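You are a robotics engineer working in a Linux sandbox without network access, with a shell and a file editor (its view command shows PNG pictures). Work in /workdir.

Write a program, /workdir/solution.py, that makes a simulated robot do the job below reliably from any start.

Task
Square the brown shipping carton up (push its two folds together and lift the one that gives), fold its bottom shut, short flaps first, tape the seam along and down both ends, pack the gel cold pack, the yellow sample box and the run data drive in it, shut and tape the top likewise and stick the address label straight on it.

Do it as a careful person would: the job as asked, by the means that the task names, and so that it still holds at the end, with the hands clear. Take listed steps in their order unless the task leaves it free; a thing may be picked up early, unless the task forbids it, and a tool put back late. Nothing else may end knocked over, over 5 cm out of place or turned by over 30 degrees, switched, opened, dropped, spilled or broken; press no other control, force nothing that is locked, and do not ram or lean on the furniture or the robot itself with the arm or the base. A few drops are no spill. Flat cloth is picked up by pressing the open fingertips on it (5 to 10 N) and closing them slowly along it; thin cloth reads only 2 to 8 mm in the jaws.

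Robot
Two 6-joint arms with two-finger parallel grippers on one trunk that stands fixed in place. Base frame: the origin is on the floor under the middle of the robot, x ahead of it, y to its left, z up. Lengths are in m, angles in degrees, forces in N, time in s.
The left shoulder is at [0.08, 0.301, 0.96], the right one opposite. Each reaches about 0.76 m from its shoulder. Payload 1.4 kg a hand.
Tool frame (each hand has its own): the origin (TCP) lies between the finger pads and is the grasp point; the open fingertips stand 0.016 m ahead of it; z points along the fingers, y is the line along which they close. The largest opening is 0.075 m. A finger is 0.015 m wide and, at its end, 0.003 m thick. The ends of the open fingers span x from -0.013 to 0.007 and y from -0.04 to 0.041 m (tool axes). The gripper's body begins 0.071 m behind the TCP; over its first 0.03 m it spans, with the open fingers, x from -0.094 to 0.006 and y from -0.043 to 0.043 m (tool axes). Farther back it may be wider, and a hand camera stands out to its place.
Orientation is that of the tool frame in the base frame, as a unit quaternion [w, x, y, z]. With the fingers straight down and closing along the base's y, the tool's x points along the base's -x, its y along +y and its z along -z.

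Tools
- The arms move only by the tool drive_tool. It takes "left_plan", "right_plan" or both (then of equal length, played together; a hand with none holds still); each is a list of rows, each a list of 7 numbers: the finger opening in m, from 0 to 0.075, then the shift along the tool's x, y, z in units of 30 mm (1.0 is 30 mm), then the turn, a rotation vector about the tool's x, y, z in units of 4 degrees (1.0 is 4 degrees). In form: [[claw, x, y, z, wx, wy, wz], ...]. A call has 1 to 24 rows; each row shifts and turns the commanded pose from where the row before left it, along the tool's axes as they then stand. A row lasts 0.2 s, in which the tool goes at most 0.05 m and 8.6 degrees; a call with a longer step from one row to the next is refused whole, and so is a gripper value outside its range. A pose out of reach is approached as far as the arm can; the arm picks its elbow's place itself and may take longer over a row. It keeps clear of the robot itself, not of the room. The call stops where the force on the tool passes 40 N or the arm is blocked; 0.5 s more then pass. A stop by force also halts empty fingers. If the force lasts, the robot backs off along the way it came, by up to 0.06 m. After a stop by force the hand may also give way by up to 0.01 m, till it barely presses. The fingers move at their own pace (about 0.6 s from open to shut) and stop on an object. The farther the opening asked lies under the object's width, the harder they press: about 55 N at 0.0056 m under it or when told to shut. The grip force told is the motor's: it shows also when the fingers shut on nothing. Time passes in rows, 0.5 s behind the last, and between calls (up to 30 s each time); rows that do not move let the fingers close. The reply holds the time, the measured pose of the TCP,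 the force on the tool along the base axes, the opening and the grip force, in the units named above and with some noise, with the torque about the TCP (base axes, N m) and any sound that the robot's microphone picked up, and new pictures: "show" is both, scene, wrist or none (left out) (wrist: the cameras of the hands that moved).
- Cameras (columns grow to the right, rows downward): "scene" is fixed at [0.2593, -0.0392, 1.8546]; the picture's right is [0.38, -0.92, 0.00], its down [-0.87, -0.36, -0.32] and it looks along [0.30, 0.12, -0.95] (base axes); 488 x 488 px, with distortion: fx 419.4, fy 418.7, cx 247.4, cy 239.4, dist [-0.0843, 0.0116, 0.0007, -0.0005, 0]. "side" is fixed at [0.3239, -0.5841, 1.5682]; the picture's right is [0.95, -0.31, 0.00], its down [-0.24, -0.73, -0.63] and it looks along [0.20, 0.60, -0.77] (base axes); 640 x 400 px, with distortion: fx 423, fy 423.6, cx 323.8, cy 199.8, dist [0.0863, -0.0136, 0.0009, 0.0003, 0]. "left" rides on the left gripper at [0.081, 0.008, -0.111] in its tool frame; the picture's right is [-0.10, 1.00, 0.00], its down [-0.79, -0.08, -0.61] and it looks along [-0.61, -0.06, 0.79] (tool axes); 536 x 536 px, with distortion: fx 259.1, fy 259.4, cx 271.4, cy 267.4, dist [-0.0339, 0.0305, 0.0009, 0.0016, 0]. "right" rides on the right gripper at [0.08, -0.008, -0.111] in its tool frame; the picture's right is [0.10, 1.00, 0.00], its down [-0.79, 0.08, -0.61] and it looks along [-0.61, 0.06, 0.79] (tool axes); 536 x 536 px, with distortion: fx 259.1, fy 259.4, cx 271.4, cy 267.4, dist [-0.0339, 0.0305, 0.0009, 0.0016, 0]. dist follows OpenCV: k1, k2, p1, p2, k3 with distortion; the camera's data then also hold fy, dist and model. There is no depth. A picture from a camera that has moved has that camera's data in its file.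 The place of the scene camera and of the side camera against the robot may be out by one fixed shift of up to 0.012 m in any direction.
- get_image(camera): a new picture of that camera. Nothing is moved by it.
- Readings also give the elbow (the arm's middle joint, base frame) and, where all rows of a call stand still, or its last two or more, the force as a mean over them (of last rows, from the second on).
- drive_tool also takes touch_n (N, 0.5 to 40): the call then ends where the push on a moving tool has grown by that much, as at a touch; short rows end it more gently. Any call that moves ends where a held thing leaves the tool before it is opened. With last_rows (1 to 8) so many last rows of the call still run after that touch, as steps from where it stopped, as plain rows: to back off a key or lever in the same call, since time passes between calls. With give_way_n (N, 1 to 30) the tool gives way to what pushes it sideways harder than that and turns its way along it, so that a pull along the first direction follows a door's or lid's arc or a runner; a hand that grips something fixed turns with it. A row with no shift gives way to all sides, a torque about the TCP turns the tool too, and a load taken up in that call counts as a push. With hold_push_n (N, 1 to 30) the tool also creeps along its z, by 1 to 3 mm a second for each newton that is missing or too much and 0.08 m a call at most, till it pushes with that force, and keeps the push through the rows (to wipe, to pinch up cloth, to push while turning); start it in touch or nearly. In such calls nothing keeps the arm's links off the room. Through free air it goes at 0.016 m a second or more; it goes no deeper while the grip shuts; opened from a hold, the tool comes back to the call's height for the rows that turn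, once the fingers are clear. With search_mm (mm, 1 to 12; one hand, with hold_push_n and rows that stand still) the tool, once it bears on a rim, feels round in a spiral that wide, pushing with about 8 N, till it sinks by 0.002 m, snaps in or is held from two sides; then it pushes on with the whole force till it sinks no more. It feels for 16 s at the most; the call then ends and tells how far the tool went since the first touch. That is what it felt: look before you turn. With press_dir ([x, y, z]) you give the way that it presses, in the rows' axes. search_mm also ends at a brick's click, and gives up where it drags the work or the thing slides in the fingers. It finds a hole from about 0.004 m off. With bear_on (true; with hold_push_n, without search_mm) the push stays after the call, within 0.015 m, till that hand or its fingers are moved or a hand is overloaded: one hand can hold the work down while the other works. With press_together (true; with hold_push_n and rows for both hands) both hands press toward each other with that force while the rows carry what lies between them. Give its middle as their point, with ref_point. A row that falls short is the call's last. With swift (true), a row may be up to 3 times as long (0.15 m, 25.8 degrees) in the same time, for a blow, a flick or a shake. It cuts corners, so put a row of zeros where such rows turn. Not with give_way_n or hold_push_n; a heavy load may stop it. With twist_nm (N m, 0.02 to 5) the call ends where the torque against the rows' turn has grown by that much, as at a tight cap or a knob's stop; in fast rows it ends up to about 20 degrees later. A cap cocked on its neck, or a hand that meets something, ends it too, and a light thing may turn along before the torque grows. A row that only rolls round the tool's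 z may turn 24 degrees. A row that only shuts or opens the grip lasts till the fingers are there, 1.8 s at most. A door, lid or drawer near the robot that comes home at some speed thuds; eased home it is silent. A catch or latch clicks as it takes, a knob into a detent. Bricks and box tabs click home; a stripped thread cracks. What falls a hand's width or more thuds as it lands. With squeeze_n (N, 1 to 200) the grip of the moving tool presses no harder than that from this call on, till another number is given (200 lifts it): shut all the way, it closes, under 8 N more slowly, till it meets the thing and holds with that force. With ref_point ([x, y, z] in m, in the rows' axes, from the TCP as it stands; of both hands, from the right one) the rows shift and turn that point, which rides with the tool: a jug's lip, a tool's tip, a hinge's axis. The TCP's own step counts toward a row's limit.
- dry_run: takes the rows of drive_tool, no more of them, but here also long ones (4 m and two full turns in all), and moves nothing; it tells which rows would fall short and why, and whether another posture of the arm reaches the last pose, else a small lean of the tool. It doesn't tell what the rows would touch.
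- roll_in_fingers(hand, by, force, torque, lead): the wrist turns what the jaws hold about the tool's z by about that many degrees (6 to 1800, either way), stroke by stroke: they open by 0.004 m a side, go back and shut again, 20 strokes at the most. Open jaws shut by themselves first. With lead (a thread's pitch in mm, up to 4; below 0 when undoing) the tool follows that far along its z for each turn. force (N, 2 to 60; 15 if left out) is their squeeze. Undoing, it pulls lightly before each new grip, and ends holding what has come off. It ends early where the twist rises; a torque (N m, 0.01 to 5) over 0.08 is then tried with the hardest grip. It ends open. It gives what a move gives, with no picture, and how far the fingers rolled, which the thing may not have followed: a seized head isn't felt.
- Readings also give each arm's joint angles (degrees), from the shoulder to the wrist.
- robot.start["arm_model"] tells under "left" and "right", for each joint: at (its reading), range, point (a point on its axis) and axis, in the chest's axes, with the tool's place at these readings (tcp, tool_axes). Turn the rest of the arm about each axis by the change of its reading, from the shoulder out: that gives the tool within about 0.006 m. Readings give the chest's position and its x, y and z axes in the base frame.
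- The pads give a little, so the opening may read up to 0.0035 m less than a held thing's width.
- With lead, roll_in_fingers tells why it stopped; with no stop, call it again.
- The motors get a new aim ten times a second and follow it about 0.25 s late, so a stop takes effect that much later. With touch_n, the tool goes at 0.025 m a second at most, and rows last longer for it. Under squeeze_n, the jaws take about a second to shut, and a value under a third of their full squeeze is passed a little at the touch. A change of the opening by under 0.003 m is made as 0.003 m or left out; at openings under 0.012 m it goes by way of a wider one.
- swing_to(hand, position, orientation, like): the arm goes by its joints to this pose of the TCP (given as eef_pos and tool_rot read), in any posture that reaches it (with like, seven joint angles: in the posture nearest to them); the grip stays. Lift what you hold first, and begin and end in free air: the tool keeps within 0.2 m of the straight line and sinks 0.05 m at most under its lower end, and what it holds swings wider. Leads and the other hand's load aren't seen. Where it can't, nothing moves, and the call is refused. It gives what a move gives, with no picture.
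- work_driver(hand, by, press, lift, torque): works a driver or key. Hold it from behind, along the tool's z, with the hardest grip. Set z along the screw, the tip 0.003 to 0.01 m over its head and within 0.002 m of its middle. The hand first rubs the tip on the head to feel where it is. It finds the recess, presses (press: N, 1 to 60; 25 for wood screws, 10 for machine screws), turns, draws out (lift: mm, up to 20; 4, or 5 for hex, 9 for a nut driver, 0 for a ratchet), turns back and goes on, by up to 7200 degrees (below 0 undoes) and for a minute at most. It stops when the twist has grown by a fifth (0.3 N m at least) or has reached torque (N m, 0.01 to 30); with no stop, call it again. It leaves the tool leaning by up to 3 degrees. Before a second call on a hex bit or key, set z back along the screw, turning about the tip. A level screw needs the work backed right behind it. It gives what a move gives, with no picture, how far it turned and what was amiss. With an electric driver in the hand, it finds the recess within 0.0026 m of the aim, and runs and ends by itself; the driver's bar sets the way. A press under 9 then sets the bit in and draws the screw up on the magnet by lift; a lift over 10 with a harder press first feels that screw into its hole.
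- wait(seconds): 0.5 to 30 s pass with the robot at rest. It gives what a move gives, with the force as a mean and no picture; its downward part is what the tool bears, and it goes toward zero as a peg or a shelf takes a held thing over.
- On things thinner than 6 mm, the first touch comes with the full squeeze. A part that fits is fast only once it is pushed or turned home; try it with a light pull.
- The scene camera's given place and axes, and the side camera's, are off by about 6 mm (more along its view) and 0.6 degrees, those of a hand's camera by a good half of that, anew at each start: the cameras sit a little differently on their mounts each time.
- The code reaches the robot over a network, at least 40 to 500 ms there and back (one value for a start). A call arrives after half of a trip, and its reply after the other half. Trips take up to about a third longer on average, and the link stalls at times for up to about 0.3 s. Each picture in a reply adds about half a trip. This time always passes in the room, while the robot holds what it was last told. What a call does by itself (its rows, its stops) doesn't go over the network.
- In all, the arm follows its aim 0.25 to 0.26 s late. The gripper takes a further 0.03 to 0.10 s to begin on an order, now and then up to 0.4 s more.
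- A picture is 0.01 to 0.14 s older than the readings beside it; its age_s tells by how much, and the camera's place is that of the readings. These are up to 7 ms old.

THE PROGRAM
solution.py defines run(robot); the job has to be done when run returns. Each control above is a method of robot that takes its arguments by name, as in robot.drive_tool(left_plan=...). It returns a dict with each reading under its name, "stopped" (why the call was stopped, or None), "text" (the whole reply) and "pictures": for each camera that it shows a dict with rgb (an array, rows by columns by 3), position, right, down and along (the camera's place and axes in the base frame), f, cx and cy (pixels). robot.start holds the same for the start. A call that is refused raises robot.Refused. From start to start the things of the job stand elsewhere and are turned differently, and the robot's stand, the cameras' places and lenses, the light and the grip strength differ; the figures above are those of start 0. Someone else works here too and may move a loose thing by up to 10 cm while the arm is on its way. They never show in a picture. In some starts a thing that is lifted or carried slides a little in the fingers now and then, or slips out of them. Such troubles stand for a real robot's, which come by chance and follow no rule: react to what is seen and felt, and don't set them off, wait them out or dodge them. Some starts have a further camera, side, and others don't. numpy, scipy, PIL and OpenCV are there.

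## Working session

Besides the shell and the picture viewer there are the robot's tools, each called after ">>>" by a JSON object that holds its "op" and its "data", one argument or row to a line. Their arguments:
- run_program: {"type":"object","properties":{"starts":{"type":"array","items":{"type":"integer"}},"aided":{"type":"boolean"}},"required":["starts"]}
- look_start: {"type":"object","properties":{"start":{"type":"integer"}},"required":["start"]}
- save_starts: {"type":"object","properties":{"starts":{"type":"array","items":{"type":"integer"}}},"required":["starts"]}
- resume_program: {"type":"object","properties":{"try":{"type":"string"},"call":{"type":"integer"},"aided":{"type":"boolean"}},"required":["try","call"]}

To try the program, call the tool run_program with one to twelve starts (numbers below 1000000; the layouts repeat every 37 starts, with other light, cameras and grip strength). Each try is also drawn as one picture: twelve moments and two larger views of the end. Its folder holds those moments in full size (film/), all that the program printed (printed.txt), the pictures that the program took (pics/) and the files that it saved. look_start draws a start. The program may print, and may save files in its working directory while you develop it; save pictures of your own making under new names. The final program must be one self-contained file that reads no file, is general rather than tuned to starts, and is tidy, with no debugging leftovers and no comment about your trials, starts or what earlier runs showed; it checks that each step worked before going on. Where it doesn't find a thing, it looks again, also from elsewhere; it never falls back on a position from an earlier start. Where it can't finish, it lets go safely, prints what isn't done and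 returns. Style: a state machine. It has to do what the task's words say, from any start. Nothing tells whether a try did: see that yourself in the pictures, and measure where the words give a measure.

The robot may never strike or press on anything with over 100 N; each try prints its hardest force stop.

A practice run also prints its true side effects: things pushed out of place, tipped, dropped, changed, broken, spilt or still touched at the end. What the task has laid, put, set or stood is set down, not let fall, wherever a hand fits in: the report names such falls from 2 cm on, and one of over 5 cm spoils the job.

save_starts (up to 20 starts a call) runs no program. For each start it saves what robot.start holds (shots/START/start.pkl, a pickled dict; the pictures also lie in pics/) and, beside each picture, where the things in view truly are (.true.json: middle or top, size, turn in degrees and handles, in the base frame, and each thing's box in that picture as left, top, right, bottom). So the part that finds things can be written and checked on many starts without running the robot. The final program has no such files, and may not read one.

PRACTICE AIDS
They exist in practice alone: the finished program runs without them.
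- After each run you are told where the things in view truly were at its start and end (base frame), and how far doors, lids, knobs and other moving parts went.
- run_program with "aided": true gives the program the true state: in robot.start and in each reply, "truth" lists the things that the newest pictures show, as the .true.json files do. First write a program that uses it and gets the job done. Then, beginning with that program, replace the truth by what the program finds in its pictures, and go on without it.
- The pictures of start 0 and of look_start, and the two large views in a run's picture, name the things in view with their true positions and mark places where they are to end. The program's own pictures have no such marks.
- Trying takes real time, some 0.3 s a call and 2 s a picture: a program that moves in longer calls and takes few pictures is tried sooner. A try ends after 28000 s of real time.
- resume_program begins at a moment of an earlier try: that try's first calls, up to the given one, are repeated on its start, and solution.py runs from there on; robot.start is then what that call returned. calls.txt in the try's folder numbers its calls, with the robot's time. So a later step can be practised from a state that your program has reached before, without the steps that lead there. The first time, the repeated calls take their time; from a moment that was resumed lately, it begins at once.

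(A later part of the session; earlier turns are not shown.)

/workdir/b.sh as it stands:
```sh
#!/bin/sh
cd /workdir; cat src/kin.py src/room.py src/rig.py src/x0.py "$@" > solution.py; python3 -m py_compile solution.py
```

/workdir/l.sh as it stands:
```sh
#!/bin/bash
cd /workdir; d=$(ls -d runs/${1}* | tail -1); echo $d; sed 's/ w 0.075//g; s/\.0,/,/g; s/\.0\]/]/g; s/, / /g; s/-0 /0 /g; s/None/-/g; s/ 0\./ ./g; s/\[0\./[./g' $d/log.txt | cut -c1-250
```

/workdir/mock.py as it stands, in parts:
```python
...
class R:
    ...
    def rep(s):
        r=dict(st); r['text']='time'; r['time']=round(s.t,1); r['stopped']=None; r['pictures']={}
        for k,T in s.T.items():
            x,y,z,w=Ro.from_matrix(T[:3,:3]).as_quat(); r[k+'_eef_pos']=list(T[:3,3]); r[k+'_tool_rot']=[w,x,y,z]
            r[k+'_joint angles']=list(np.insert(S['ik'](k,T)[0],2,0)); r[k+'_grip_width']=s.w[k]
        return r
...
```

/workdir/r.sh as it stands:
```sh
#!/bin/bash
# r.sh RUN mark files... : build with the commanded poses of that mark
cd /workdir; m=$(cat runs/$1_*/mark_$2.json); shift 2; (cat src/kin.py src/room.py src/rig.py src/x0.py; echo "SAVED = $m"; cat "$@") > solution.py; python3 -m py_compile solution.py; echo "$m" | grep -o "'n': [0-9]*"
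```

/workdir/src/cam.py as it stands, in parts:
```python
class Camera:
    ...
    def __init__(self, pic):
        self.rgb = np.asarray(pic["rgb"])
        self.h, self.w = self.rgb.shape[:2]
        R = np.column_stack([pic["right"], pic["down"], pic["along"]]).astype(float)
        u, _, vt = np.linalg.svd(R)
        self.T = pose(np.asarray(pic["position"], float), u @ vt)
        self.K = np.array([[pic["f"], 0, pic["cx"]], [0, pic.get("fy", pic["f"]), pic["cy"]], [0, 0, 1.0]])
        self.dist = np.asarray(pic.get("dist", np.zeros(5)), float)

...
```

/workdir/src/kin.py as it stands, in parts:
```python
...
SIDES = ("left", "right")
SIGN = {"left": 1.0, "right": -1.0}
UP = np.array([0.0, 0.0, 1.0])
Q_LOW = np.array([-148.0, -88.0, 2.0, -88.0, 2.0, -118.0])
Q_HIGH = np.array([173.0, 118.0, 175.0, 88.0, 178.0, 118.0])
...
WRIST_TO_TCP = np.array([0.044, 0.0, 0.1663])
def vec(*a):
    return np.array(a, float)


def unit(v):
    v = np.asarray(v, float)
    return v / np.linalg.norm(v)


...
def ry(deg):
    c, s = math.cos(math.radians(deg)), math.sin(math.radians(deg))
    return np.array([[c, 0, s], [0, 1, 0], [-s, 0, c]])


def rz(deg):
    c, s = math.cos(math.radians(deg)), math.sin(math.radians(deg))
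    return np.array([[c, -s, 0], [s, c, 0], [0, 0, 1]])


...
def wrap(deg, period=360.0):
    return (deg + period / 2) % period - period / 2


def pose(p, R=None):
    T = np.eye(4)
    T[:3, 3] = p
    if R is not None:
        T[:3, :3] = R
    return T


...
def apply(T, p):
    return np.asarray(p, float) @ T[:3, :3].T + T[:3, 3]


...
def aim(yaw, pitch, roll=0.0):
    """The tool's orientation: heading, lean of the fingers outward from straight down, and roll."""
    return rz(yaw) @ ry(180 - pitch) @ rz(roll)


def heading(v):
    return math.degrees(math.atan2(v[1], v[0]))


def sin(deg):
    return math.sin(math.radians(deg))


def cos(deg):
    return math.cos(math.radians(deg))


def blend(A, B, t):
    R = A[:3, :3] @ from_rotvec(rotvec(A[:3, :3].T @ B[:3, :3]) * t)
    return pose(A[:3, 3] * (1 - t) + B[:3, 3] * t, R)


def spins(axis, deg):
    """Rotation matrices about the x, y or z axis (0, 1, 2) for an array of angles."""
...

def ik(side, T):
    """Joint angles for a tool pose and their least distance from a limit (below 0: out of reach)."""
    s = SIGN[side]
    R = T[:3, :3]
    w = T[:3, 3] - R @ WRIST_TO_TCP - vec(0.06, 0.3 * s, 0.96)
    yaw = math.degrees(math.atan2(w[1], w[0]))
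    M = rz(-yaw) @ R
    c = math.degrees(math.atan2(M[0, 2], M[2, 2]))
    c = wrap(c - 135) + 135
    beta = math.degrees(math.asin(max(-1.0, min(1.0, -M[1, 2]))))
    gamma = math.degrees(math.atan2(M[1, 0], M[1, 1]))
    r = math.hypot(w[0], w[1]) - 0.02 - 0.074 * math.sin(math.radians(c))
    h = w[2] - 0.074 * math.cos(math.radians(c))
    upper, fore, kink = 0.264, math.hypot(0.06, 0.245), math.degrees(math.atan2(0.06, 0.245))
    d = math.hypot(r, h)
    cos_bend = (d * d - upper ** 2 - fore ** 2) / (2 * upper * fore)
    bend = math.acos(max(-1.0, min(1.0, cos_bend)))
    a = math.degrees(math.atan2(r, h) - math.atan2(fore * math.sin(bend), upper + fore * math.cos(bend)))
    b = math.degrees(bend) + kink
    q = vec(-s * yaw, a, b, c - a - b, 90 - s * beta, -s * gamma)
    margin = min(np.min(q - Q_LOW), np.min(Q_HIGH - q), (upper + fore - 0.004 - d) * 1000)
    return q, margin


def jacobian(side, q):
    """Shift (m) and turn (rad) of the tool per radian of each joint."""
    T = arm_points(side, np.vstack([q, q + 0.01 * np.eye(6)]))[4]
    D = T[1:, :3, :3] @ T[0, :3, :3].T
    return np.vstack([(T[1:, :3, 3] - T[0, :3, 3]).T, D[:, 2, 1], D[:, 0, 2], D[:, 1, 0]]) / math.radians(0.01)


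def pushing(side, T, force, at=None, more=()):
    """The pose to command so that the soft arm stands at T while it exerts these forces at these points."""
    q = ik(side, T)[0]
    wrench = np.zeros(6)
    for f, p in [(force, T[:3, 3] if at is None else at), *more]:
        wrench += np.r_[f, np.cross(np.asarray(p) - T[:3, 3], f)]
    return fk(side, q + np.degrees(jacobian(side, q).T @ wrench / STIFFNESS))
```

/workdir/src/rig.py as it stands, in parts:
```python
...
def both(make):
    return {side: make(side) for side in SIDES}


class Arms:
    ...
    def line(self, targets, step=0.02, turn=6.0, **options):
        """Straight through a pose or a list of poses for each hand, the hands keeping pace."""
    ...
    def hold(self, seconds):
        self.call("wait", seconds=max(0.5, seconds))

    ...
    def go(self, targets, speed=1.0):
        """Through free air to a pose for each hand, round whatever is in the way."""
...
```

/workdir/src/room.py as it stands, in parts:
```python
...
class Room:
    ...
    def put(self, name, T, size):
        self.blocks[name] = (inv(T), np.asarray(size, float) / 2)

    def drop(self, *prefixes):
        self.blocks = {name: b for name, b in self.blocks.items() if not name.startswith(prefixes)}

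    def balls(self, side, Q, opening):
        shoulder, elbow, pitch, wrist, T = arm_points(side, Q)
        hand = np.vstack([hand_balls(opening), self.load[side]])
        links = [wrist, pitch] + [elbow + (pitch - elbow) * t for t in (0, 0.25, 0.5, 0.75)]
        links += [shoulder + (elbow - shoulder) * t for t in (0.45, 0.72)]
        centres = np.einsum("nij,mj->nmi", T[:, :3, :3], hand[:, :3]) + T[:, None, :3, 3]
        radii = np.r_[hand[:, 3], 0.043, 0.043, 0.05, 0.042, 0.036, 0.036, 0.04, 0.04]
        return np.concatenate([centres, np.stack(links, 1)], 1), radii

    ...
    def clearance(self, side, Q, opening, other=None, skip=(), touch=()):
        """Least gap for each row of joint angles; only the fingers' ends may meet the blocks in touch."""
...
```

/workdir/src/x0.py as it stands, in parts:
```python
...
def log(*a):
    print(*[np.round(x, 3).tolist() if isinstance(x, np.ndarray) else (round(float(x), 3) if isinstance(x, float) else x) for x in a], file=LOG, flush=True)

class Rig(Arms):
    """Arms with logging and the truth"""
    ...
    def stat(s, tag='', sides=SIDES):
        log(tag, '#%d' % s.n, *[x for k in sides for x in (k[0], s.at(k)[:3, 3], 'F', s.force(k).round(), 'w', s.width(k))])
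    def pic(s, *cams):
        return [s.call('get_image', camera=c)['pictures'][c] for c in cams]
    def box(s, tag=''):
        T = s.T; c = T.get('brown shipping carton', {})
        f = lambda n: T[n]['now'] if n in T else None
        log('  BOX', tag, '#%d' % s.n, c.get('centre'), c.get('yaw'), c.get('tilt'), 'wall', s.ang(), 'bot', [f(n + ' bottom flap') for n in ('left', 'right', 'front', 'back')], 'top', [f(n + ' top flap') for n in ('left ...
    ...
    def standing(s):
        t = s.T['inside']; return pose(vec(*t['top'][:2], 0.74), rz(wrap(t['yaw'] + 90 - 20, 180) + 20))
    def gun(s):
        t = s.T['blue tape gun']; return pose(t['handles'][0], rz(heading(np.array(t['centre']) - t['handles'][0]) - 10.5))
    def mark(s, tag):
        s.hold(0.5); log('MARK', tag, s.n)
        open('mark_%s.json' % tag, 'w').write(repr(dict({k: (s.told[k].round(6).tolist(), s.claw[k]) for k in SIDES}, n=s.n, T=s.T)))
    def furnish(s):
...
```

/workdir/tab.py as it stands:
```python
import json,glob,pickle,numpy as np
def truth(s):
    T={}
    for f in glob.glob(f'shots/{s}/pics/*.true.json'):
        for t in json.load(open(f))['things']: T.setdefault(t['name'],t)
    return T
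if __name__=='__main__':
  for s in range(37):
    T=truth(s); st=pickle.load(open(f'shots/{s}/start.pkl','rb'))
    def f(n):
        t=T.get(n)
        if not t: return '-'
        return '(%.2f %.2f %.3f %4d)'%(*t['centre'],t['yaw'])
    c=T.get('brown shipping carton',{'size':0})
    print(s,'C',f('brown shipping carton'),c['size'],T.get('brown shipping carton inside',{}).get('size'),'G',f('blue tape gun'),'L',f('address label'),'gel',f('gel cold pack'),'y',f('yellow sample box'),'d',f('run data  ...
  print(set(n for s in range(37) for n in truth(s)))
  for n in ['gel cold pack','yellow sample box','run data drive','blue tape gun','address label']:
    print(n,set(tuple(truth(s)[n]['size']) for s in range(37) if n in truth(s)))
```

View /workdir/v/a.png

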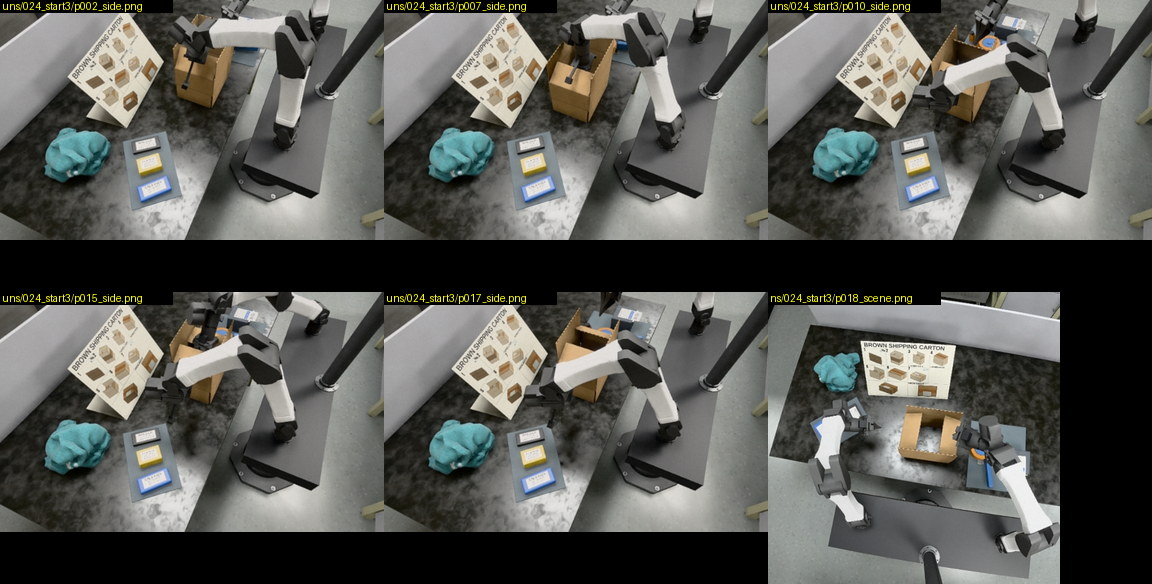

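```bash
cd /workdir
python3 - <<'E'
s=open('/workdir/src/kin.py').read()
a=s.index('def ik(side, T):'); b=s.index('def jacobian')
s=s[:a]+'''def ik_rows(side, T):
    """Joint angles for a stack of tool poses and their least distance from a limit (below 0: out of reach)."""
    s = SIGN[side]
    w = T[:, :3, 3] - T[:, :3, :3] @ WRIST_TO_TCP - vec(0.06, 0.3 * s, 0.96)
    yaw = np.degrees(np.arctan2(w[:, 1], w[:, 0]))
    M = spins(2, -yaw) @ T[:, :3, :3]
    c = wrap(np.degrees(np.arctan2(M[:, 0, 2], M[:, 2, 2])) - 135) + 135
    beta = np.degrees(np.arcsin(np.clip(-M[:, 1, 2], -1, 1)))
    gamma = np.degrees(np.arctan2(M[:, 1, 0], M[:, 1, 1]))
    r = np.hypot(w[:, 0], w[:, 1]) - 0.02 - 0.074 * np.sin(np.radians(c))
    h = w[:, 2] - 0.074 * np.cos(np.radians(c))
    upper, fore, kink = 0.264, math.hypot(0.06, 0.245), math.degrees(math.atan2(0.06, 0.245))
    d = np.hypot(r, h)
    bend = np.arccos(np.clip((d * d - upper ** 2 - fore ** 2) / (2 * upper * fore), -1, 1))
    a = np.degrees(np.arctan2(r, h) - np.arctan2(fore * np.sin(bend), upper + fore * np.cos(bend)))
    b = np.degrees(bend) + kink
    Q = np.column_stack([-s * yaw, a, b, c - a - b, 90 - s * beta, -s * gamma])
    return Q, np.minimum(np.minimum(Q - Q_LOW, Q_HIGH - Q).min(1), (upper + fore - 0.004 - d) * 1000)


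def ik(side, T):
    Q, margin = ik_rows(side, T[None])
    return Q[0], margin[0]


'''+s[b:]
open('/workdir/src/kin.py','w').write(s)
E
cat > src/touch.py <<'E'


TIP_CORNERS = np.array([(x, y, 0.016) for x in (-0.009, 0.006) for y in (-0.003, 0.003)])
ATTITUDES = np.array([aim(yaw, pitch) @ rz(roll) for pitch in range(0, 101, 10)
                      for yaw in np.arange(-180, 180, 12 / max(sin(pitch), 1 / 30)) for roll in range(0, 360, 20)])


def touching(R, point, normal):
    """Tool poses, one for each orientation, that have the foremost corner of the shut fingers on a surface."""
    corners = TIP_CORNERS @ R.transpose(0, 2, 1)
    depth = -corners @ normal
    weight = np.exp((depth - depth.max(1, keepdims=True)) / 0.001)
    T = np.tile(np.eye(4), (len(R), 1, 1))
    T[:, :3, :3] = R
    T[:, :3, 3] = point - (corners * weight[..., None]).sum(1) / weight.sum(1, keepdims=True)
    return T


class Touch:
    """A place for the fingertips: a point of a surface, its normal, the push on it and the carton's blocks then."""

    def __init__(self, point, normal, force=(0, 0, 0), blocks=None):
        self.point, self.normal, self.force, self.blocks = point, unit(normal), np.asarray(force, float), blocks

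    def off(self, gap):
        return Touch(self.point + gap * self.normal, self.normal, blocks=self.blocks)

    def command(self, side, R):
        return pushing(side, touching(R[None], self.point, self.normal)[0], self.force, self.point)


def rate(room, side, stacks, opening, blocks=None, others=None):
    """For each candidate, how well the arm takes all of its poses: 1 with ample reach and room, below 0 not at all."""
    solved = [ik_rows(side, T) for T in stacks]
    value = np.min([margin for _, margin in solved], 0) / 15
    for i, (Q, _) in enumerate(solved):
        alive = np.flatnonzero(value > min(0.0, value.max() - 0.3))
        if blocks and blocks[i]:
            room.swap("carton", blocks[i])
        gap = room.clearance(side, Q[alive], opening, others[i] if others else None, touch=("carton",))
        value[alive] = np.minimum(value[alive], gap / 0.02)
        value[np.setdiff1d(np.arange(len(value)), alive)] -= 1
    return value


def attitude(room, side, touches, now, others=None):
    """The orientation in which the shut fingers best follow these touches, and its rating."""
    R = ATTITUDES[np.all([ATTITUDES[:, :, 2] @ t.normal < 0.1 for t in touches], 0)]
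    kept = dict(room.blocks)
    value = rate(room, side, [touching(R, t.point, t.normal) for t in touches], 0.0, [t.blocks for t in touches], others)
    room.blocks = kept
    square = np.min([-R[:, :, 2] @ t.normal for t in touches], 0)
    near = np.einsum("nij,ij->n", R, now) / 3
    best = np.argmax(np.minimum(value, 1) + 0.6 * np.minimum(square, 0.6) + 0.15 * near)
    return R[best], value[best]


def attitudes(arms, touches):
    """An orientation for each hand, with the two arms clear of each other."""
    best = None
    for order in (SIDES, SIDES[::-1]):
        found, worst, others = {}, math.inf, None
        for side in order:
            found[side], value = attitude(arms.room, side, touches[side], arms.told[side][:3, :3], others)
            worst = min(worst, value)
            others = [arms.room.balls(side, ik(side, t.command(side, found[side]))[0], 0.0) for t in touches[side]]
        if best is None or worst > best[1]:
            best = found, worst
        if worst > 0.7:
            break
    return best


HALF = vec(0.089, 0.124, 0.0505)
FLAP = 0.085


def hinge(B, k):
    """Frame of an upper flap's crease (x outward, z up): k counts the walls round, the even ones being long."""
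    return B @ pose((0, 0, 0), rz(90 * k)) @ pose((0.122, 0, 0.047) if k % 2 else (0.087, 0, 0.0505))


def carton_blocks(B, flaps=(0, 0, 0, 0), legs=FLAP):
    """The walls, with the lower flaps if these stand open, and the upper flaps at their angles."""
    blocks = []
    for k, angle in enumerate(flaps):
        H, width, height = hinge(B, k), 0.174 if k % 2 else 0.244, 0.101 + legs
        blocks.append((H @ pose((0, 0, -height / 2)), (0.004, width, height)))
        blocks.append((H @ pose((0, 0, 0), ry(-angle)) @ pose((0, 0, FLAP / 2)), (0.004, width - 0.006, FLAP)))
    return blocks


def on_wall(B, k, height, along=0.0, push=0.0, up=0.0, blocks=None):
    H = hinge(B, k)
    point = apply(H, (0.002, along, height - (0.047 if k % 2 else 0.0505)))
    return Touch(point, H[:3, 0], -push * H[:3, 0] + up * UP, blocks)


def on_flap(B, k, angle, radius, along=0.0, push=0.0, blocks=None):
    F = hinge(B, k) @ pose((0, 0, 0), ry(-angle))
    return Touch(apply(F, (0.002, along, radius)), F[:3, 0], -push * F[:3, 0], blocks)
E
python3 - <<'E'
s=open('/workdir/src/room.py').read()
s=s.replace('''    def balls(self, side, Q, opening):''','''    def swap(self, prefix, blocks):
        self.drop(prefix)
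        for i, (T, size) in enumerate(blocks):
            self.put("%s %d" % (prefix, i), T, size)

    def balls(self, side, Q, opening):''')
open('/workdir/src/room.py','w').write(s)
s=open('/workdir/src/x0.py').read()
s=s.replace("    def gun(s):","""    def B(s, z=0.1355): return s.standing() @ pose((0, 0, z))
    def att(s, touches):
        R, v = attitudes(s, touches); log('!! att' if v < 0.3 else 'att', float(v), *[x for k in SIDES for x in (k[0], R[k][:, 2].round(2), R[k][:, 0].round(2))]); return R
    def gun(s):""")
open('/workdir/src/x0.py','w').write(s)
E
sed -i 's#src/rig.py src/x0.py#src/rig.py src/touch.py src/x0.py#' b.sh r.sh
cat > src/x1.py <<'E'

def shift(g, B0, B1, flaps, legs=FLAP, h=0.02):
    Bs = [blend(B0, B1, t) for t in np.linspace(0, 1, 5)]; K = dict(left=1, right=3)
    W = lambda k, B, f=0, up=0: on_wall(B, K[k], h, 0, f, up, carton_blocks(B, flaps, legs))
    R = g.att(both(lambda k: [W(k, Bs[0]).off(0.03), W(k, Bs[0]), W(k, Bs[2]), W(k, Bs[4]), W(k, Bs[4]).off(0.03)]))
    g.room.swap('carton', carton_blocks(B0, flaps, legs)); g.claw = both(lambda k: 0.0)
    g.go(both(lambda k: W(k, B0).off(0.03).command(k, R[k])))
    g.line(both(lambda k: [W(k, B0).command(k, R[k])] + [W(k, B, 4.5, 0.4).command(k, R[k]) for B in [B0] + Bs] + [W(k, B1).off(0.03).command(k, R[k])]), step=0.012)
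    g.room.swap('carton', carton_blocks(B1, flaps, legs))
E
cat > src/e10.py <<'E'

def run(robot):
    g = Rig(robot); g.furnish(); fl = [0, 60, 0, 60]
    shift(g, g.B(), pose((0.45, 0.03, 0.8755), rz(45)), fl); g.pic('scene'); g.box('yawed'); g.mark('yawed')
    B = g.B(); bl = lambda a, b=0: carton_blocks(B, [a, max(60, a), b, max(60, a)])
    steps = [(0, 0), (15, 5), (30, 5), (45, 5), (60, 5), (75, 5), (90, 5)]
    push = [on_flap(B, 0, a, 0.06, 0.02, f, bl(a)) for a, f in steps]
    stop = [on_wall(B, 2, 0.035, -0.02, f * cos(a), 0, bl(a)) for a, f in steps]
    T = dict(left=[push[0].off(0.03)] + push, right=[stop[0].off(0.03)] + stop)
    R = g.att(T); g.room.swap('carton', bl(0))
    g.go(both(lambda k: T[k][0].command(k, R[k])))
    for i in range(1, len(steps) + 1):
        g.line(both(lambda k: T[k][i].command(k, R[k])), step=0.012); g.stat(steps[i - 1][0]); g.pic('scene'); g.box()
    g.mark('long1')
E
./r.sh 024 short src/x1.py src/e10.py && time python3 mock.py 3 v | grep -v BOX
```

```text
'n': 134
sim time 26
att 1.146 l [0.31, -0.81, -0.5] [0.15, 0.56, -0.81] r [0.03, 0.94, -0.34] [-0.01, -0.34, -0.94]
MARK yawed 138
!! att 0.025 l [0.05, -0.76, -0.64] [0.61, 0.54, -0.59] r [0.61, 0.72, -0.34] [0.05, -0.47, -0.88]
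0 #141 l [0.553, 0.116, 0.992] F [-1.0, -0.0, 0.0] w 0.0 r [0.356, 0.087, 0.916] F [0.0, -0.0, -0.0] w 0.0
15 #143 l [0.518, 0.111, 0.98] F [-1.0, -0.0, 0.0] w 0.0 r [0.375, 0.077, 0.926] F [0.0, -0.0, -0.0] w 0.0
30 #145 l [0.503, 0.113, 0.969] F [-1.0, -0.0, 0.0] w 0.0 r [0.373, 0.078, 0.925] F [0.0, -0.0, -0.0] w 0.0
45 #147 l [0.488, 0.113, 0.958] F [-1.0, -0.0, 0.0] w 0.0 r [0.37, 0.08, 0.923] F [0.0, -0.0, -0.0] w 0.0
60 #149 l [0.474, 0.111, 0.948] F [-1.0, -0.0, 0.0] w 0.0 r [0.366, 0.082, 0.921] F [0.0, -0.0, -0.0] w 0.0
75 #151 l [0.471, 0.113, 0.933] F [-1.0, -0.0, 0.0] w 0.0 r [0.361, 0.084, 0.919] F [0.0, -0.0, -0.0] w 0.0
90 #153 l [0.472, 0.115, 0.919] F [-1.0, -0.0, 0.0] w 0.0 r [0.356, 0.087, 0.916] F [0.0, -0.0, -0.0] w 0.0
MARK long1 155

real	0m4.225s
user	0m3.850s
sys	0m0.190s
```

```bash
cd /workdir && sed -i "s/r=dict(st); r\['text'\]='time';/r=dict(st); r.pop('truth',0); r['text']='time';/" mock.py && python3 - <<'E'
s=open('/workdir/src/x0.py').read()
s=s.replace("    def gun(s):","""    def assume(s, B): s.T['inside'] = dict(top=B[:3, 3].tolist(), yaw=heading(B[:3, 0]) - 90)
    def gun(s):""")
open('/workdir/src/x0.py','w').write(s)
E
sed -i "s/    g.room.swap('carton', carton_blocks(B1, flaps, legs))/&; g.assume(B1)/" src/x1.py; ./r.sh 024 short src/x1.py src/e10.py && python3 mock.py 3 v | grep 'att\|!!'
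```

```text
'n': 134
att 1.146 l [0.31, -0.81, -0.5] [0.15, 0.56, -0.81] r [0.03, 0.94, -0.34] [-0.01, -0.34, -0.94]
att 1.031 l [0.11, -0.86, -0.5] [0.28, 0.51, -0.81] r [0.03, 0.98, -0.17] [-0.01, -0.17, -0.98]
```

>>> {"op": "resume_program", "data": {
  "try": "024_start3",
  "call": 134,
  "aided": true
}}

```text
start 3: the program ran to its end; ended at 283 s after 21 calls; force stops 0; side effects: parcel is still touched; parcel back bottom is still touched; picture: runs/025_start3/film.png
truly, at the start (base frame, m): brown shipping carton middle [0.489, 0.168, 0.742], turned -91.0 degrees; gel cold pack middle [0.426, 0.609, 0.757], turned -134.0 degrees; brown shipping carton inside top [0.444, 0.168, 0.828], turned -91.0 degrees; yellow sample box middle [0.485, 0.538, 0.765], turned -137.0 degrees; run data drive middle [0.544, 0.467, 0.754], turned -141.0 degrees; address label middle [0.391, -0.358, 0.821], turned -88.0 degrees; brown shipping carton back bottom flap middle [0.392, -0.001, 0.752], turned to 0.0 degrees (shut 90.0, open 0.0); brown shipping carton right bottom flap middle [0.396, -0.036, 0.745], turned to -0.0 degrees (shut 90.0, open 0.0); brown shipping carton front bottom flap middle [0.395, 0.169, 0.742], turned to 0.0 degrees (shut 90.0, open 0.0); brown shipping carton back wall middle [0.486, -0.002, 0.752], turned to 178.0 degrees (shut 90.0, open 0.0); brown shipping carton left bottom flap middle [0.399, 0.204, 0.749], turned to 0.0 degrees (shut 90.0, open 0.0); blue tape gun middle [0.43, -0.203, 0.774], turned 12.0 degrees; brown shipping carton left wall middle [0.489, 0.203, 0.749], turned to 2.0 degrees (shut 90.0, open 0.0); brown shipping carton back top flap middle [0.58, -0.004, 0.752], turned to 0.0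 degrees (shut 90.0, open 0.0); outgoing goods board middle [0.485, 0.538, 0.742], turned -140.0 degrees; brown shipping carton front top flap middle [0.583, 0.166, 0.742], turned to 0.0 degrees (shut 90.0, open 0.0)
truly, at the end (base frame, m): brown shipping carton middle [0.424, 0.016, 0.876], turned -52.0 degrees; gel cold pack middle [0.426, 0.609, 0.757], turned -134.0 degrees; brown shipping carton inside top [0.492, 0.07, 0.921], turned -52.0 degrees; yellow sample box middle [0.485, 0.538, 0.765], turned -137.0 degrees; run data drive middle [0.544, 0.467, 0.754], turned -141.0 degrees; address label middle [0.391, -0.358, 0.821], turned -88.0 degrees; brown shipping carton back bottom flap middle [0.558, 0.12, 0.97], turned to 4.6 degrees (shut 90.0, open 0.0); brown shipping carton front bottom flap middle [0.423, 0.016, 0.97], turned to -0.2 degrees (shut 90.0, open 0.0); brown shipping carton back wall middle [0.561, 0.123, 0.876], turned to 90.2 degrees (shut 90.0, open 0.0); brown shipping carton left bottom flap middle [0.44, 0.136, 0.945], turned to 59.1 degrees (shut 90.0, open 0.0); brown shipping carton front top flap middle [0.428, 0.02, 0.783], turned to 6.6 degrees (shut 90.0, open 0.0); brown shipping carton right bottom flap middle [0.544, 0.003, 0.944], turned to 61.4 degrees (shut 90.0, open 0.0); brown shipping carton left wall middle [0.418, 0.166, 0.876], turned to 89.8 degrees (shut 90.0, open 0.0); brown shipping carton right wall middle [0.567, -0.027, 0.876], turned to 89.8 degrees (shut 90.0, open 0.0); brown shipping carton left top flap middle [0.418, 0.166, 0.786], turned to 0.0 degrees (shut 90.0, open 0.0); brown shipping carton back top flap middle [0.562, 0.124, 0.783], turned to -2.1 degrees (shut 90.0, open 0.0)
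truly, parts that move: brown shipping carton back bottom flap turns from 90 (shut) to 0 (open) degrees: 0 at the start, -0.9 to 4.7 on the way, 4.6 at the end; brown shipping carton right bottom flap turns from 90 (shut) to 0 (open) degrees: -0 at the start, -0 to 112.2 on the way, 61.4 at the end; brown shipping carton front bottom flap turns from 90 (shut) to 0 (open) degrees: 0 at the start, -0.2 to 0 on the way, -0.2 at the end; brown shipping carton back wall turns from 90 (shut) to 0 (open) degrees: 178 at the start, 82.2 to 178 on the way, 90.2 at the end; brown shipping carton left bottom flap turns from 90 (shut) to 0 (open) degrees: 0 at the start, 0 to 112.8 on the way, 59.1 at the end; brown shipping carton left wall turns from 90 (shut) to 0 (open) degrees: 2 at the start, 2 to 97.8 on the way, 89.8 at the end; brown shipping carton back top flap turns from 90 (shut) to 0 (open) degrees: 0 at the start, -2.1 to 1 on the way, -2.1 at the end; brown shipping carton front top flap turns from 90 (shut) to 0 (open) degrees: 0 at the start, -0.6 to 6.6 on the way, 6.6 at the end
```

```bash
cd /workdir && ./l.sh; cat > crop.py <<'E'
import sys,glob,pickle,numpy as np,cv2
# crop.py RUN cols half scale ids... : crops round the carton
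run,cols,half,sc=sys.argv[1],int(sys.argv[2]),int(sys.argv[3]),float(sys.argv[4]); out=[]
exec(open('/workdir/src/kin.py').read()); exec(open('/workdir/src/cam.py').read())
for i in sys.argv[5:]:
    f=glob.glob(f'/workdir/runs/{run}_*/p{int(i):03d}_*.png')[0]; d=pickle.load(open(f[:-3]+'pkl','rb')); im=cv2.imread(f)
    p=np.array(d['T']['inside']['top']); p[2]=0.9; v=p-d['position']; z=v@d['along']
    u=int(d['cx']+d['f']*(v@d['right'])/z); w=int(d['cy']+d['f']*(v@d['down'])/z)
    im=cv2.copyMakeBorder(im,half,half,half,half,0)[w:w+2*half,u:u+2*half]; im=cv2.resize(im,None,fx=sc,fy=sc,interpolation=cv2.INTER_CUBIC)
    cv2.putText(im,str(i),(3,14),0,.5,(0,255,255)); out.append(im)
while len(out)%cols: out.append(out[0]*0)
cv2.imwrite('/workdir/v/a.png',np.vstack([np.hstack(out[i:i+cols]) for i in range(0,len(out),cols)]))
E
python3 crop.py 025 4 80 1.6 1 3 5 8
```

```text
runs/025_start3
att 1.146 l [.31 -0.81 -0.5] [.15 .56 -0.81] r [.03 .94 -0.34] [-0.01 -0.34 -0.94]
  BOX yawed #137 [.44 .028 .876] -51.0 90 wall 87.2 bot [59.1 61.3 -0.2 -0.9] top [0 0 .2 .6]
MARK yawed 138
att .718 l [.31 -0.81 -0.5] [-0.74 .13 -0.66] r [.03 .98 -0.17] [-0.01 -0.17 -0.98]
0 #141 l [.566 .17 .993] F [6 1 1] w .0 r [.42 .024 .909] F [-4 -2 1] w .0
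  BOX  #142 [.44 .028 .876] -51.0 90 wall 87.2 bot [59.1 61.3 -0.2 -0.9] top [0 0 .2 1]
15 #143 l [.555 .159 .99] F [7 3 1] w .0 r [.425 .024 .91] F [-4 -3 1] w .0
  BOX  #144 [.435 .022 .876] -52.0 90 wall 88.8 bot [59.1 61.3 -0.2 2.7] top [0 0 .4 .9]
30 #145 l [.552 .156 .989] F [7 4 2] w .0 r [.423 .025 .91] F [-4 -3 2] w .0
  BOX  #146 [.432 .022 .876] -53.0 90 wall 89.8 bot [59.1 61.4 -0.2 4.6] top [0 0 .5 .9]
45 #147 l [.55 .154 .983] F [8 6 6] w .0 r [.42 .025 .909] F [-4 -4 1] w .0
  BOX  #148 [.43 .021 .876] -53.0 90 wall 89.8 bot [59.1 61.4 -0.2 4.6] top [0 0 2.5 .4]
60 #149 l [.548 .153 .984] F [8 8 9] w .0 r [.416 .024 .908] F [-3 -5 -0] w .0
  BOX  #150 [.427 .019 .876] -53.0 90 wall 89.8 bot [59.1 61.4 -0.2 4.7] top [0 0 5 -0.1]
75 #151 l [.547 .152 .979] F [8 8 12] w .0 r [.412 .023 .907] F [-1 -5 1] w .0
  BOX  #152 [.424 .017 .876] -52.0 90 wall 89.8 bot [59.1 61.4 -0.2 4.7] top [0 0 6.1 -1.5]
90 #153 l [.547 .151 .98] F [3 7 14] w .0 r [.411 .023 .906] F [-3 -4 2] w .0
  BOX  #154 [.424 .016 .876] -52.0 90 wall 89.8 bot [59.1 61.4 -0.2 4.6] top [0 0 6.6 -2.1]
MARK long1 155
```

View /workdir/v/a.png

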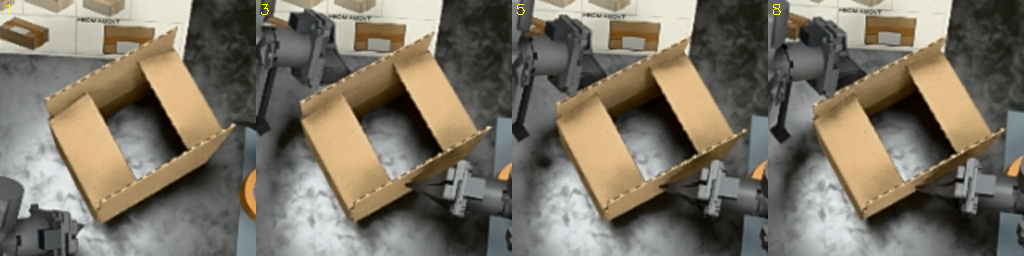

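```bash
cd /workdir
cat > src/e11.py <<'E'

def run(robot):
    g = Rig(robot); g.furnish(); B = g.B(); K = dict(left=1, right=3)
    bl = lambda a: carton_blocks(B, [0, a, 0, a])
    P = lambda k, a, f=0, r=0.05: on_flap(B, K[k], a, r, 0, f, bl(a))
    R = g.att(both(lambda k: [P(k, 60).off(0.03), P(k, 60), P(k, 90), P(k, 125)])); g.room.swap('carton', bl(60))
    g.go(both(lambda k: P(k, 60).off(0.03).command(k, R[k])))
    for top, f, t in ((115, 4, 2), (135, 6, 2), (150, 8, 2), (150, 8, 10), (150, 8, 30)):
        g.line(both(lambda k: [P(k, a, f).command(k, R[k]) for a in np.linspace(70, top, 5)]), step=0.012); g.hold(t); g.stat('in'); g.pic('scene'); g.box((top, t))
        g.line(both(lambda k: [P(k, a).off(0.01).command(k, R[k]) for a in (100, 80, 60)]), step=0.02); g.pic('scene'); g.box('free')
    g.hold(10); g.pic('scene'); g.box('later')
    g.mark('over')
E
./r.sh 024 short src/x1.py src/e11.py && python3 mock.py 3 v | grep 'att\|!!'
```

```text
'n': 134
att 1.044 l [0.26, -0.22, -0.94] [-0.46, 0.83, -0.32] r [0.25, 0.43, -0.87] [-0.43, -0.75, -0.5]
```

>>> {"op": "resume_program", "data": {
  "try": "024_start3",
  "call": 134,
  "aided": true
}}

```text
start 3: the program ran to its end; ended at 345 s after 29 calls; force stops 0; side effects: none; picture: runs/026_start3/film.png
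truly, at the start (base frame, m): brown shipping carton middle [0.489, 0.168, 0.742], turned -91.0 degrees; gel cold pack middle [0.426, 0.609, 0.757], turned -134.0 degrees; brown shipping carton inside top [0.444, 0.168, 0.828], turned -91.0 degrees; yellow sample box middle [0.485, 0.538, 0.765], turned -137.0 degrees; run data drive middle [0.544, 0.467, 0.754], turned -141.0 degrees; address label middle [0.391, -0.358, 0.821], turned -88.0 degrees; brown shipping carton back bottom flap middle [0.392, -0.001, 0.752], turned to 0.0 degrees (shut 90.0, open 0.0); brown shipping carton right bottom flap middle [0.396, -0.036, 0.745], turned to -0.0 degrees (shut 90.0, open 0.0); brown shipping carton front bottom flap middle [0.395, 0.169, 0.742], turned to 0.0 degrees (shut 90.0, open 0.0); brown shipping carton back wall middle [0.486, -0.002, 0.752], turned to 178.0 degrees (shut 90.0, open 0.0); brown shipping carton left bottom flap middle [0.399, 0.204, 0.749], turned to 0.0 degrees (shut 90.0, open 0.0); blue tape gun middle [0.43, -0.203, 0.774], turned 12.0 degrees; brown shipping carton left wall middle [0.489, 0.203, 0.749], turned to 2.0 degrees (shut 90.0, open 0.0); brown shipping carton back top flap middle [0.58, -0.004, 0.752], turned to 0.0 degrees (shut 90.0, open 0.0); outgoing goods board middle [0.485, 0.538, 0.742], turned -140.0 degrees; brown shipping carton front top flap middle [0.583, 0.166, 0.742], turned to 0.0 degrees (shut 90.0, open 0.0)
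truly, at the end (base frame, m): brown shipping carton middle [0.381, 0.089, 0.876], turned -94.0 degrees; gel cold pack middle [0.426, 0.609, 0.757], turned -134.0 degrees; brown shipping carton inside top [0.467, 0.083, 0.921], turned -94.0 degrees; yellow sample box middle [0.485, 0.538, 0.765], turned -137.0 degrees; run data drive middle [0.544, 0.467, 0.754], turned -141.0 degrees; address label middle [0.391, -0.358, 0.821], turned -88.0 degrees; brown shipping carton right bottom flap middle [0.463, 0.0, 0.914], turned to 102.7 degrees (shut 90.0, open 0.0); brown shipping carton left bottom flap middle [0.471, 0.159, 0.914], turned to 102.6 degrees (shut 90.0, open 0.0); brown shipping carton right wall middle [0.458, -0.042, 0.876], turned to 87.7 degrees (shut 90.0, open 0.0); brown shipping carton left wall middle [0.476, 0.201, 0.876], turned to 87.7 degrees (shut 90.0, open 0.0); brown shipping carton front bottom flap middle [0.381, 0.089, 0.97], turned to -0.2 degrees (shut 90.0, open 0.0); brown shipping carton back bottom flap middle [0.554, 0.07, 0.97], turned to -0.9 degrees (shut 90.0, open 0.0); brown shipping carton back wall middle [0.553, 0.07, 0.876], turned to 92.3 degrees (shut 90.0, open 0.0); brown shipping carton left top flap middle [0.476, 0.201, 0.787], turned to 0.0 degrees (shut 90.0, open 0.0); brown shipping carton right top flap middle [0.458, -0.042, 0.787], turned to -0.0 degrees (shut 90.0, open 0.0); brown shipping carton front top flap middle [0.38, 0.089, 0.783], turned to -0.5 degrees (shut 90.0, open 0.0)
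truly, parts that move: brown shipping carton back bottom flap turns from 90 (shut) to 0 (open) degrees: 0 at the start, -0.9 to 0 on the way, -0.9 at the end; brown shipping carton right bottom flap turns from 90 (shut) to 0 (open) degrees: -0 at the start, -0 to 146.7 on the way, 102.7 at the end; brown shipping carton front bottom flap turns from 90 (shut) to 0 (open) degrees: 0 at the start, -0.2 to 0 on the way, -0.2 at the end; brown shipping carton back wall turns from 90 (shut) to 0 (open) degrees: 178 at the start, 92.2 to 178 on the way, 92.3 at the end; brown shipping carton left bottom flap turns from 90 (shut) to 0 (open) degrees: 0 at the start, 0 to 164.3 on the way, 102.6 at the end; brown shipping carton left wall turns from 90 (shut) to 0 (open) degrees: 2 at the start, 2 to 87.8 on the way, 87.7 at the end; brown shipping carton back top flap turns from 90 (shut) to 0 (open) degrees: 0 at the start, 0 to 0 on the way, 0 at the end; brown shipping carton front top flap turns from 90 (shut) to 0 (open) degrees: 0 at the start, -2.4 to 0.2 on the way, -0.5 at the end
```

```bash
cd /workdir && ./l.sh
```

```text
runs/026_start3
att 1.044 l [.26 -0.22 -0.94] [-0.46 .83 -0.32] r [.25 .43 -0.87] [-0.43 -0.75 -0.5]
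in #137 l [.454 .155 .924] F [0 -1 4] w .0 r [.457 -0.004 .919] F [1 1 3] w .0
  BOX (115 2) #138 [.372 .076 .876] -89.0 90 wall 87.8 bot [123.4 112.5 -0.2 -0.9] top [0 0 -0.8 .6]
  BOX free #140 [.371 .077 .876] -89.0 90 wall 87.7 bot [70.9 63.5 -0.2 -0.9] top [0 0 -0.2 .6]
in #142 l [.452 .165 .9] F [1 -3 3] w .0 r [.455 -0.018 .892] F [2 5 2] w .0
  BOX (135 2) #143 [.371 .077 .876] -89.0 90 wall 87.7 bot [151.8 144 -0.2 -0.9] top [0 0 .1 .6]
  BOX free #145 [.371 .077 .876] -89.0 90 wall 87.7 bot [88.8 84 -0.2 -0.9] top [0 0 .2 .6]
in #147 l [.45 .175 .892] F [2 -7 4] w .0 r [.456 -0.02 .888] F [1 8 5] w .0
  BOX (150 2) #148 [.374 .077 .876] -89.0 90 wall 87.7 bot [163.6 146.4 -0.2 -0.9] top [0 0 -1.9 .6]
  BOX free #150 [.373 .081 .876] -90.0 90 wall 87.7 bot [100.6 100.6 -0.2 -0.9] top [0 0 -0.2 .6]
in #152 l [.449 .177 .89] F [2 -6 4] w .0 r [.457 -0.019 .891] F [1 8 5] w .0
  BOX (150 10) #153 [.377 .081 .876] -90.0 90 wall 87.7 bot [164 146.2 -0.2 -0.9] top [0 0 -2.2 .6]
  BOX free #155 [.376 .083 .876] -92.0 90 wall 87.7 bot [102.2 102.2 -0.2 -0.9] top [0 0 -0.3 .6]
in #157 l [.449 .177 .89] F [2 -7 4] w .0 r [.455 -0.019 .89] F [0 9 4] w .0
  BOX (150 30) #158 [.38 .082 .876] -92.0 90 wall 87.6 bot [164.2 146.6 -0.2 -0.9] top [0 0 -2.4 .6]
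  BOX free #160 [.381 .089 .876] -94.0 90 wall 87.7 bot [102.6 102.7 -0.2 -0.9] top [0 0 -0.5 .6]
  BOX later #162 [.381 .089 .876] -94.0 90 wall 87.7 bot [102.6 102.7 -0.2 -0.9] top [0 0 -0.5 .6]
MARK over 163
```

```bash
cd /workdir
cat > src/x1.py <<'E'

def shift(g, B0, B1, flaps, legs=FLAP, h=0.02):
    Bs = [blend(B0, B1, t) for t in np.linspace(0, 1, 5)]; K = dict(left=1, right=3)
    W = lambda k, B, f=0, up=0: on_wall(B, K[k], h, 0, f, up, carton_blocks(B, flaps, legs))
    R = g.att(both(lambda k: [W(k, Bs[0]).off(0.03), W(k, Bs[0]), W(k, Bs[2]), W(k, Bs[4]), W(k, Bs[4]).off(0.03)]))
    g.room.swap('carton', carton_blocks(B0, flaps, legs)); g.claw = both(lambda k: 0.0)
    g.go(both(lambda k: W(k, B0).off(0.03).command(k, R[k]))); g.pic('scene'); g.box('pre')
    g.line(both(lambda k: W(k, B0).command(k, R[k])), step=0.012)
    for B in Bs:
        g.line(both(lambda k: W(k, B, 6, 0.4).command(k, R[k])), step=0.012); g.pic('scene'); g.stat(); g.box(B[:2, 3])
    g.line(both(lambda k: [W(k, B1).command(k, R[k]), W(k, B1).off(0.03).command(k, R[k])]), step=0.012)
    g.room.swap('carton', carton_blocks(B1, flaps, legs)); g.assume(B1)
E
cat > src/e10.py <<'E'

def run(robot):
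    g = Rig(robot); g.furnish(); fl = [0, 100, 0, 100]
    shift(g, g.B(), pose((0.45, 0.03, 0.8755), rz(45)), fl); g.pic('scene'); g.box('yawed'); g.mark('yawed')
    B = g.B(); bl = lambda a, b=0: carton_blocks(B, [a, 100, b, 100])
    steps = [(0, 0), (15, 5), (30, 5), (45, 5), (60, 5), (75, 5), (90, 5)]
    push = [on_flap(B, 0, a, 0.06, 0.02, f, bl(a)) for a, f in steps]
    stop = [on_wall(B, 2, 0.035, -0.02, f * cos(a), 0, bl(a)) for a, f in steps]
    T = dict(left=[push[0].off(0.03)] + push, right=[stop[0].off(0.03)] + stop)
    R = g.att(T); g.room.swap('carton', bl(0))
    g.go(both(lambda k: T[k][0].command(k, R[k])))
    for i in range(1, len(steps) + 1):
        g.line(both(lambda k: T[k][i].command(k, R[k])), step=0.012); g.stat(steps[i - 1][0]); g.pic('scene'); g.box()
    g.mark('long1')
    B = g.B(); push = [on_flap(B, 2, a, 0.06, 0.02, f, bl(90, a)) for a, f in steps]; push = [push[0].off(0.03)] + push
    Rr, v = attitude(g.room, 'right', push, R['right'], [g.balls('left')] * len(push)); log('att', v); g.room.swap('carton', bl(90))
    g.line(dict(right=T['right'][0].command('right', R['right']))); g.go(dict(right=push[0].command('right', Rr)))
    for i in range(1, len(steps) + 1):
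        g.line(dict(right=push[i].command('right', Rr)), step=0.012); g.stat(steps[i - 1][0]); g.pic('scene'); g.box()
    g.mark('long2')
E
./r.sh 026 over src/x1.py src/e10.py && python3 mock.py 3 v | grep 'att\|!!'
```

```text
'n': 163
att 1.32 l [0.26, -0.72, -0.64] [-0.22, 0.61, -0.77] r [0.03, 0.94, -0.34] [-0.35, -0.31, -0.88]
att 1.101 l [0.05, -0.76, -0.64] [0.3, 0.63, -0.72] r [0.24, 0.91, -0.34] [-0.41, -0.22, -0.88]
att 1.569
```

>>> {"op": "resume_program", "data": {
  "try": "026_start3",
  "call": 163,
  "aided": true
}}

```text
start 3: the program ran to its end; ended at 422 s after 52 calls; force stops 0; side effects: parcel is still touched; parcel back is still touched; parcel front bottom is still touched; parcel back bottom is still touched; picture: runs/027_start3/film.png
truly, at the start (base frame, m): brown shipping carton middle [0.489, 0.168, 0.742], turned -91.0 degrees; gel cold pack middle [0.426, 0.609, 0.757], turned -134.0 degrees; brown shipping carton inside top [0.444, 0.168, 0.828], turned -91.0 degrees; yellow sample box middle [0.485, 0.538, 0.765], turned -137.0 degrees; run data drive middle [0.544, 0.467, 0.754], turned -141.0 degrees; address label middle [0.391, -0.358, 0.821], turned -88.0 degrees; brown shipping carton back bottom flap middle [0.392, -0.001, 0.752], turned to 0.0 degrees (shut 90.0, open 0.0); brown shipping carton right bottom flap middle [0.396, -0.036, 0.745], turned to -0.0 degrees (shut 90.0, open 0.0); brown shipping carton front bottom flap middle [0.395, 0.169, 0.742], turned to 0.0 degrees (shut 90.0, open 0.0); brown shipping carton back wall middle [0.486, -0.002, 0.752], turned to 178.0 degrees (shut 90.0, open 0.0); brown shipping carton left bottom flap middle [0.399, 0.204, 0.749],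 turned to 0.0 degrees (shut 90.0, open 0.0); blue tape gun middle [0.43, -0.203, 0.774], turned 12.0 degrees; brown shipping carton left wall middle [0.489, 0.203, 0.749], turned to 2.0 degrees (shut 90.0, open 0.0); brown shipping carton back top flap middle [0.58, -0.004, 0.752], turned to 0.0 degrees (shut 90.0, open 0.0); outgoing goods board middle [0.485, 0.538, 0.742], turned -140.0 degrees; brown shipping carton front top flap middle [0.583, 0.166, 0.742], turned to 0.0 degrees (shut 90.0, open 0.0)
truly, at the end (base frame, m): brown shipping carton middle [0.491, -0.013, 0.912], turned -22.0 degrees; gel cold pack middle [0.426, 0.609, 0.757], turned -134.0 degrees; brown shipping carton inside top [0.526, 0.075, 0.932], turned -22.0 degrees; yellow sample box middle [0.485, 0.538, 0.765], turned -137.0 degrees; run data drive middle [0.544, 0.467, 0.754], turned -141.0 degrees; address label middle [0.391, -0.358, 0.821], turned -88.0 degrees; brown shipping carton front bottom flap middle [0.5, 0.011, 1.002], turned to 1.6 degrees (shut 90.0, open 0.0); brown shipping carton back bottom flap middle [0.565, 0.158, 0.958], turned to 7.0 degrees (shut 90.0, open 0.0); brown shipping carton back wall middle [0.558, 0.14, 0.867], turned to 92.0 degrees (shut 90.0, open 0.0); brown shipping carton left bottom flap middle [0.454, 0.101, 0.927], turned to 100.1 degrees (shut 90.0, open 0.0); brown shipping carton left wall middle [0.411, 0.109, 0.889], turned to 88.0 degrees (shut 90.0, open 0.0); brown shipping carton right bottom flap middle [0.602, 0.047, 0.935], turned to 88.4 degrees (shut 90.0, open 0.0); brown shipping carton back top flap middle [0.546, 0.11, 0.779], turned to 11.1 degrees (shut 90.0, open 0.0); brown shipping carton front top flap middle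 [0.482, -0.035, 0.821], turned to 1.4 degrees (shut 90.0, open 0.0); brown shipping carton right wall middle [0.637, 0.019, 0.889], turned to 88.0 degrees (shut 90.0, open 0.0); brown shipping carton left top flap middle [0.401, 0.088, 0.802], turned to -2.5 degrees (shut 90.0, open 0.0)
truly, parts that move: brown shipping carton back bottom flap turns from 90 (shut) to 0 (open) degrees: 0 at the start, -0.9 to 9 on the way, 7 at the end; brown shipping carton right bottom flap turns from 90 (shut) to 0 (open) degrees: -0 at the start, -0 to 146.7 on the way, 88.4 at the end; brown shipping carton front bottom flap turns from 90 (shut) to 0 (open) degrees: 0 at the start, -0.2 to 3.7 on the way, 1.6 at the end; brown shipping carton back wall turns from 90 (shut) to 0 (open) degrees: 178 at the start, 92 to 178 on the way, 92 at the end; brown shipping carton left bottom flap turns from 90 (shut) to 0 (open) degrees: 0 at the start, 0 to 164.3 on the way, 100.1 at the end; brown shipping carton left wall turns from 90 (shut) to 0 (open) degrees: 2 at the start, 2 to 88 on the way, 88 at the end; brown shipping carton back top flap turns from 90 (shut) to 0 (open) degrees: 0 at the start, -0.8 to 11.3 on the way, 11.1 at the end; brown shipping carton front top flap turns from 90 (shut) to 0 (open) degrees: 0 at the start, -2.4 to 3.5 on the way, 1.4 at the end
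```

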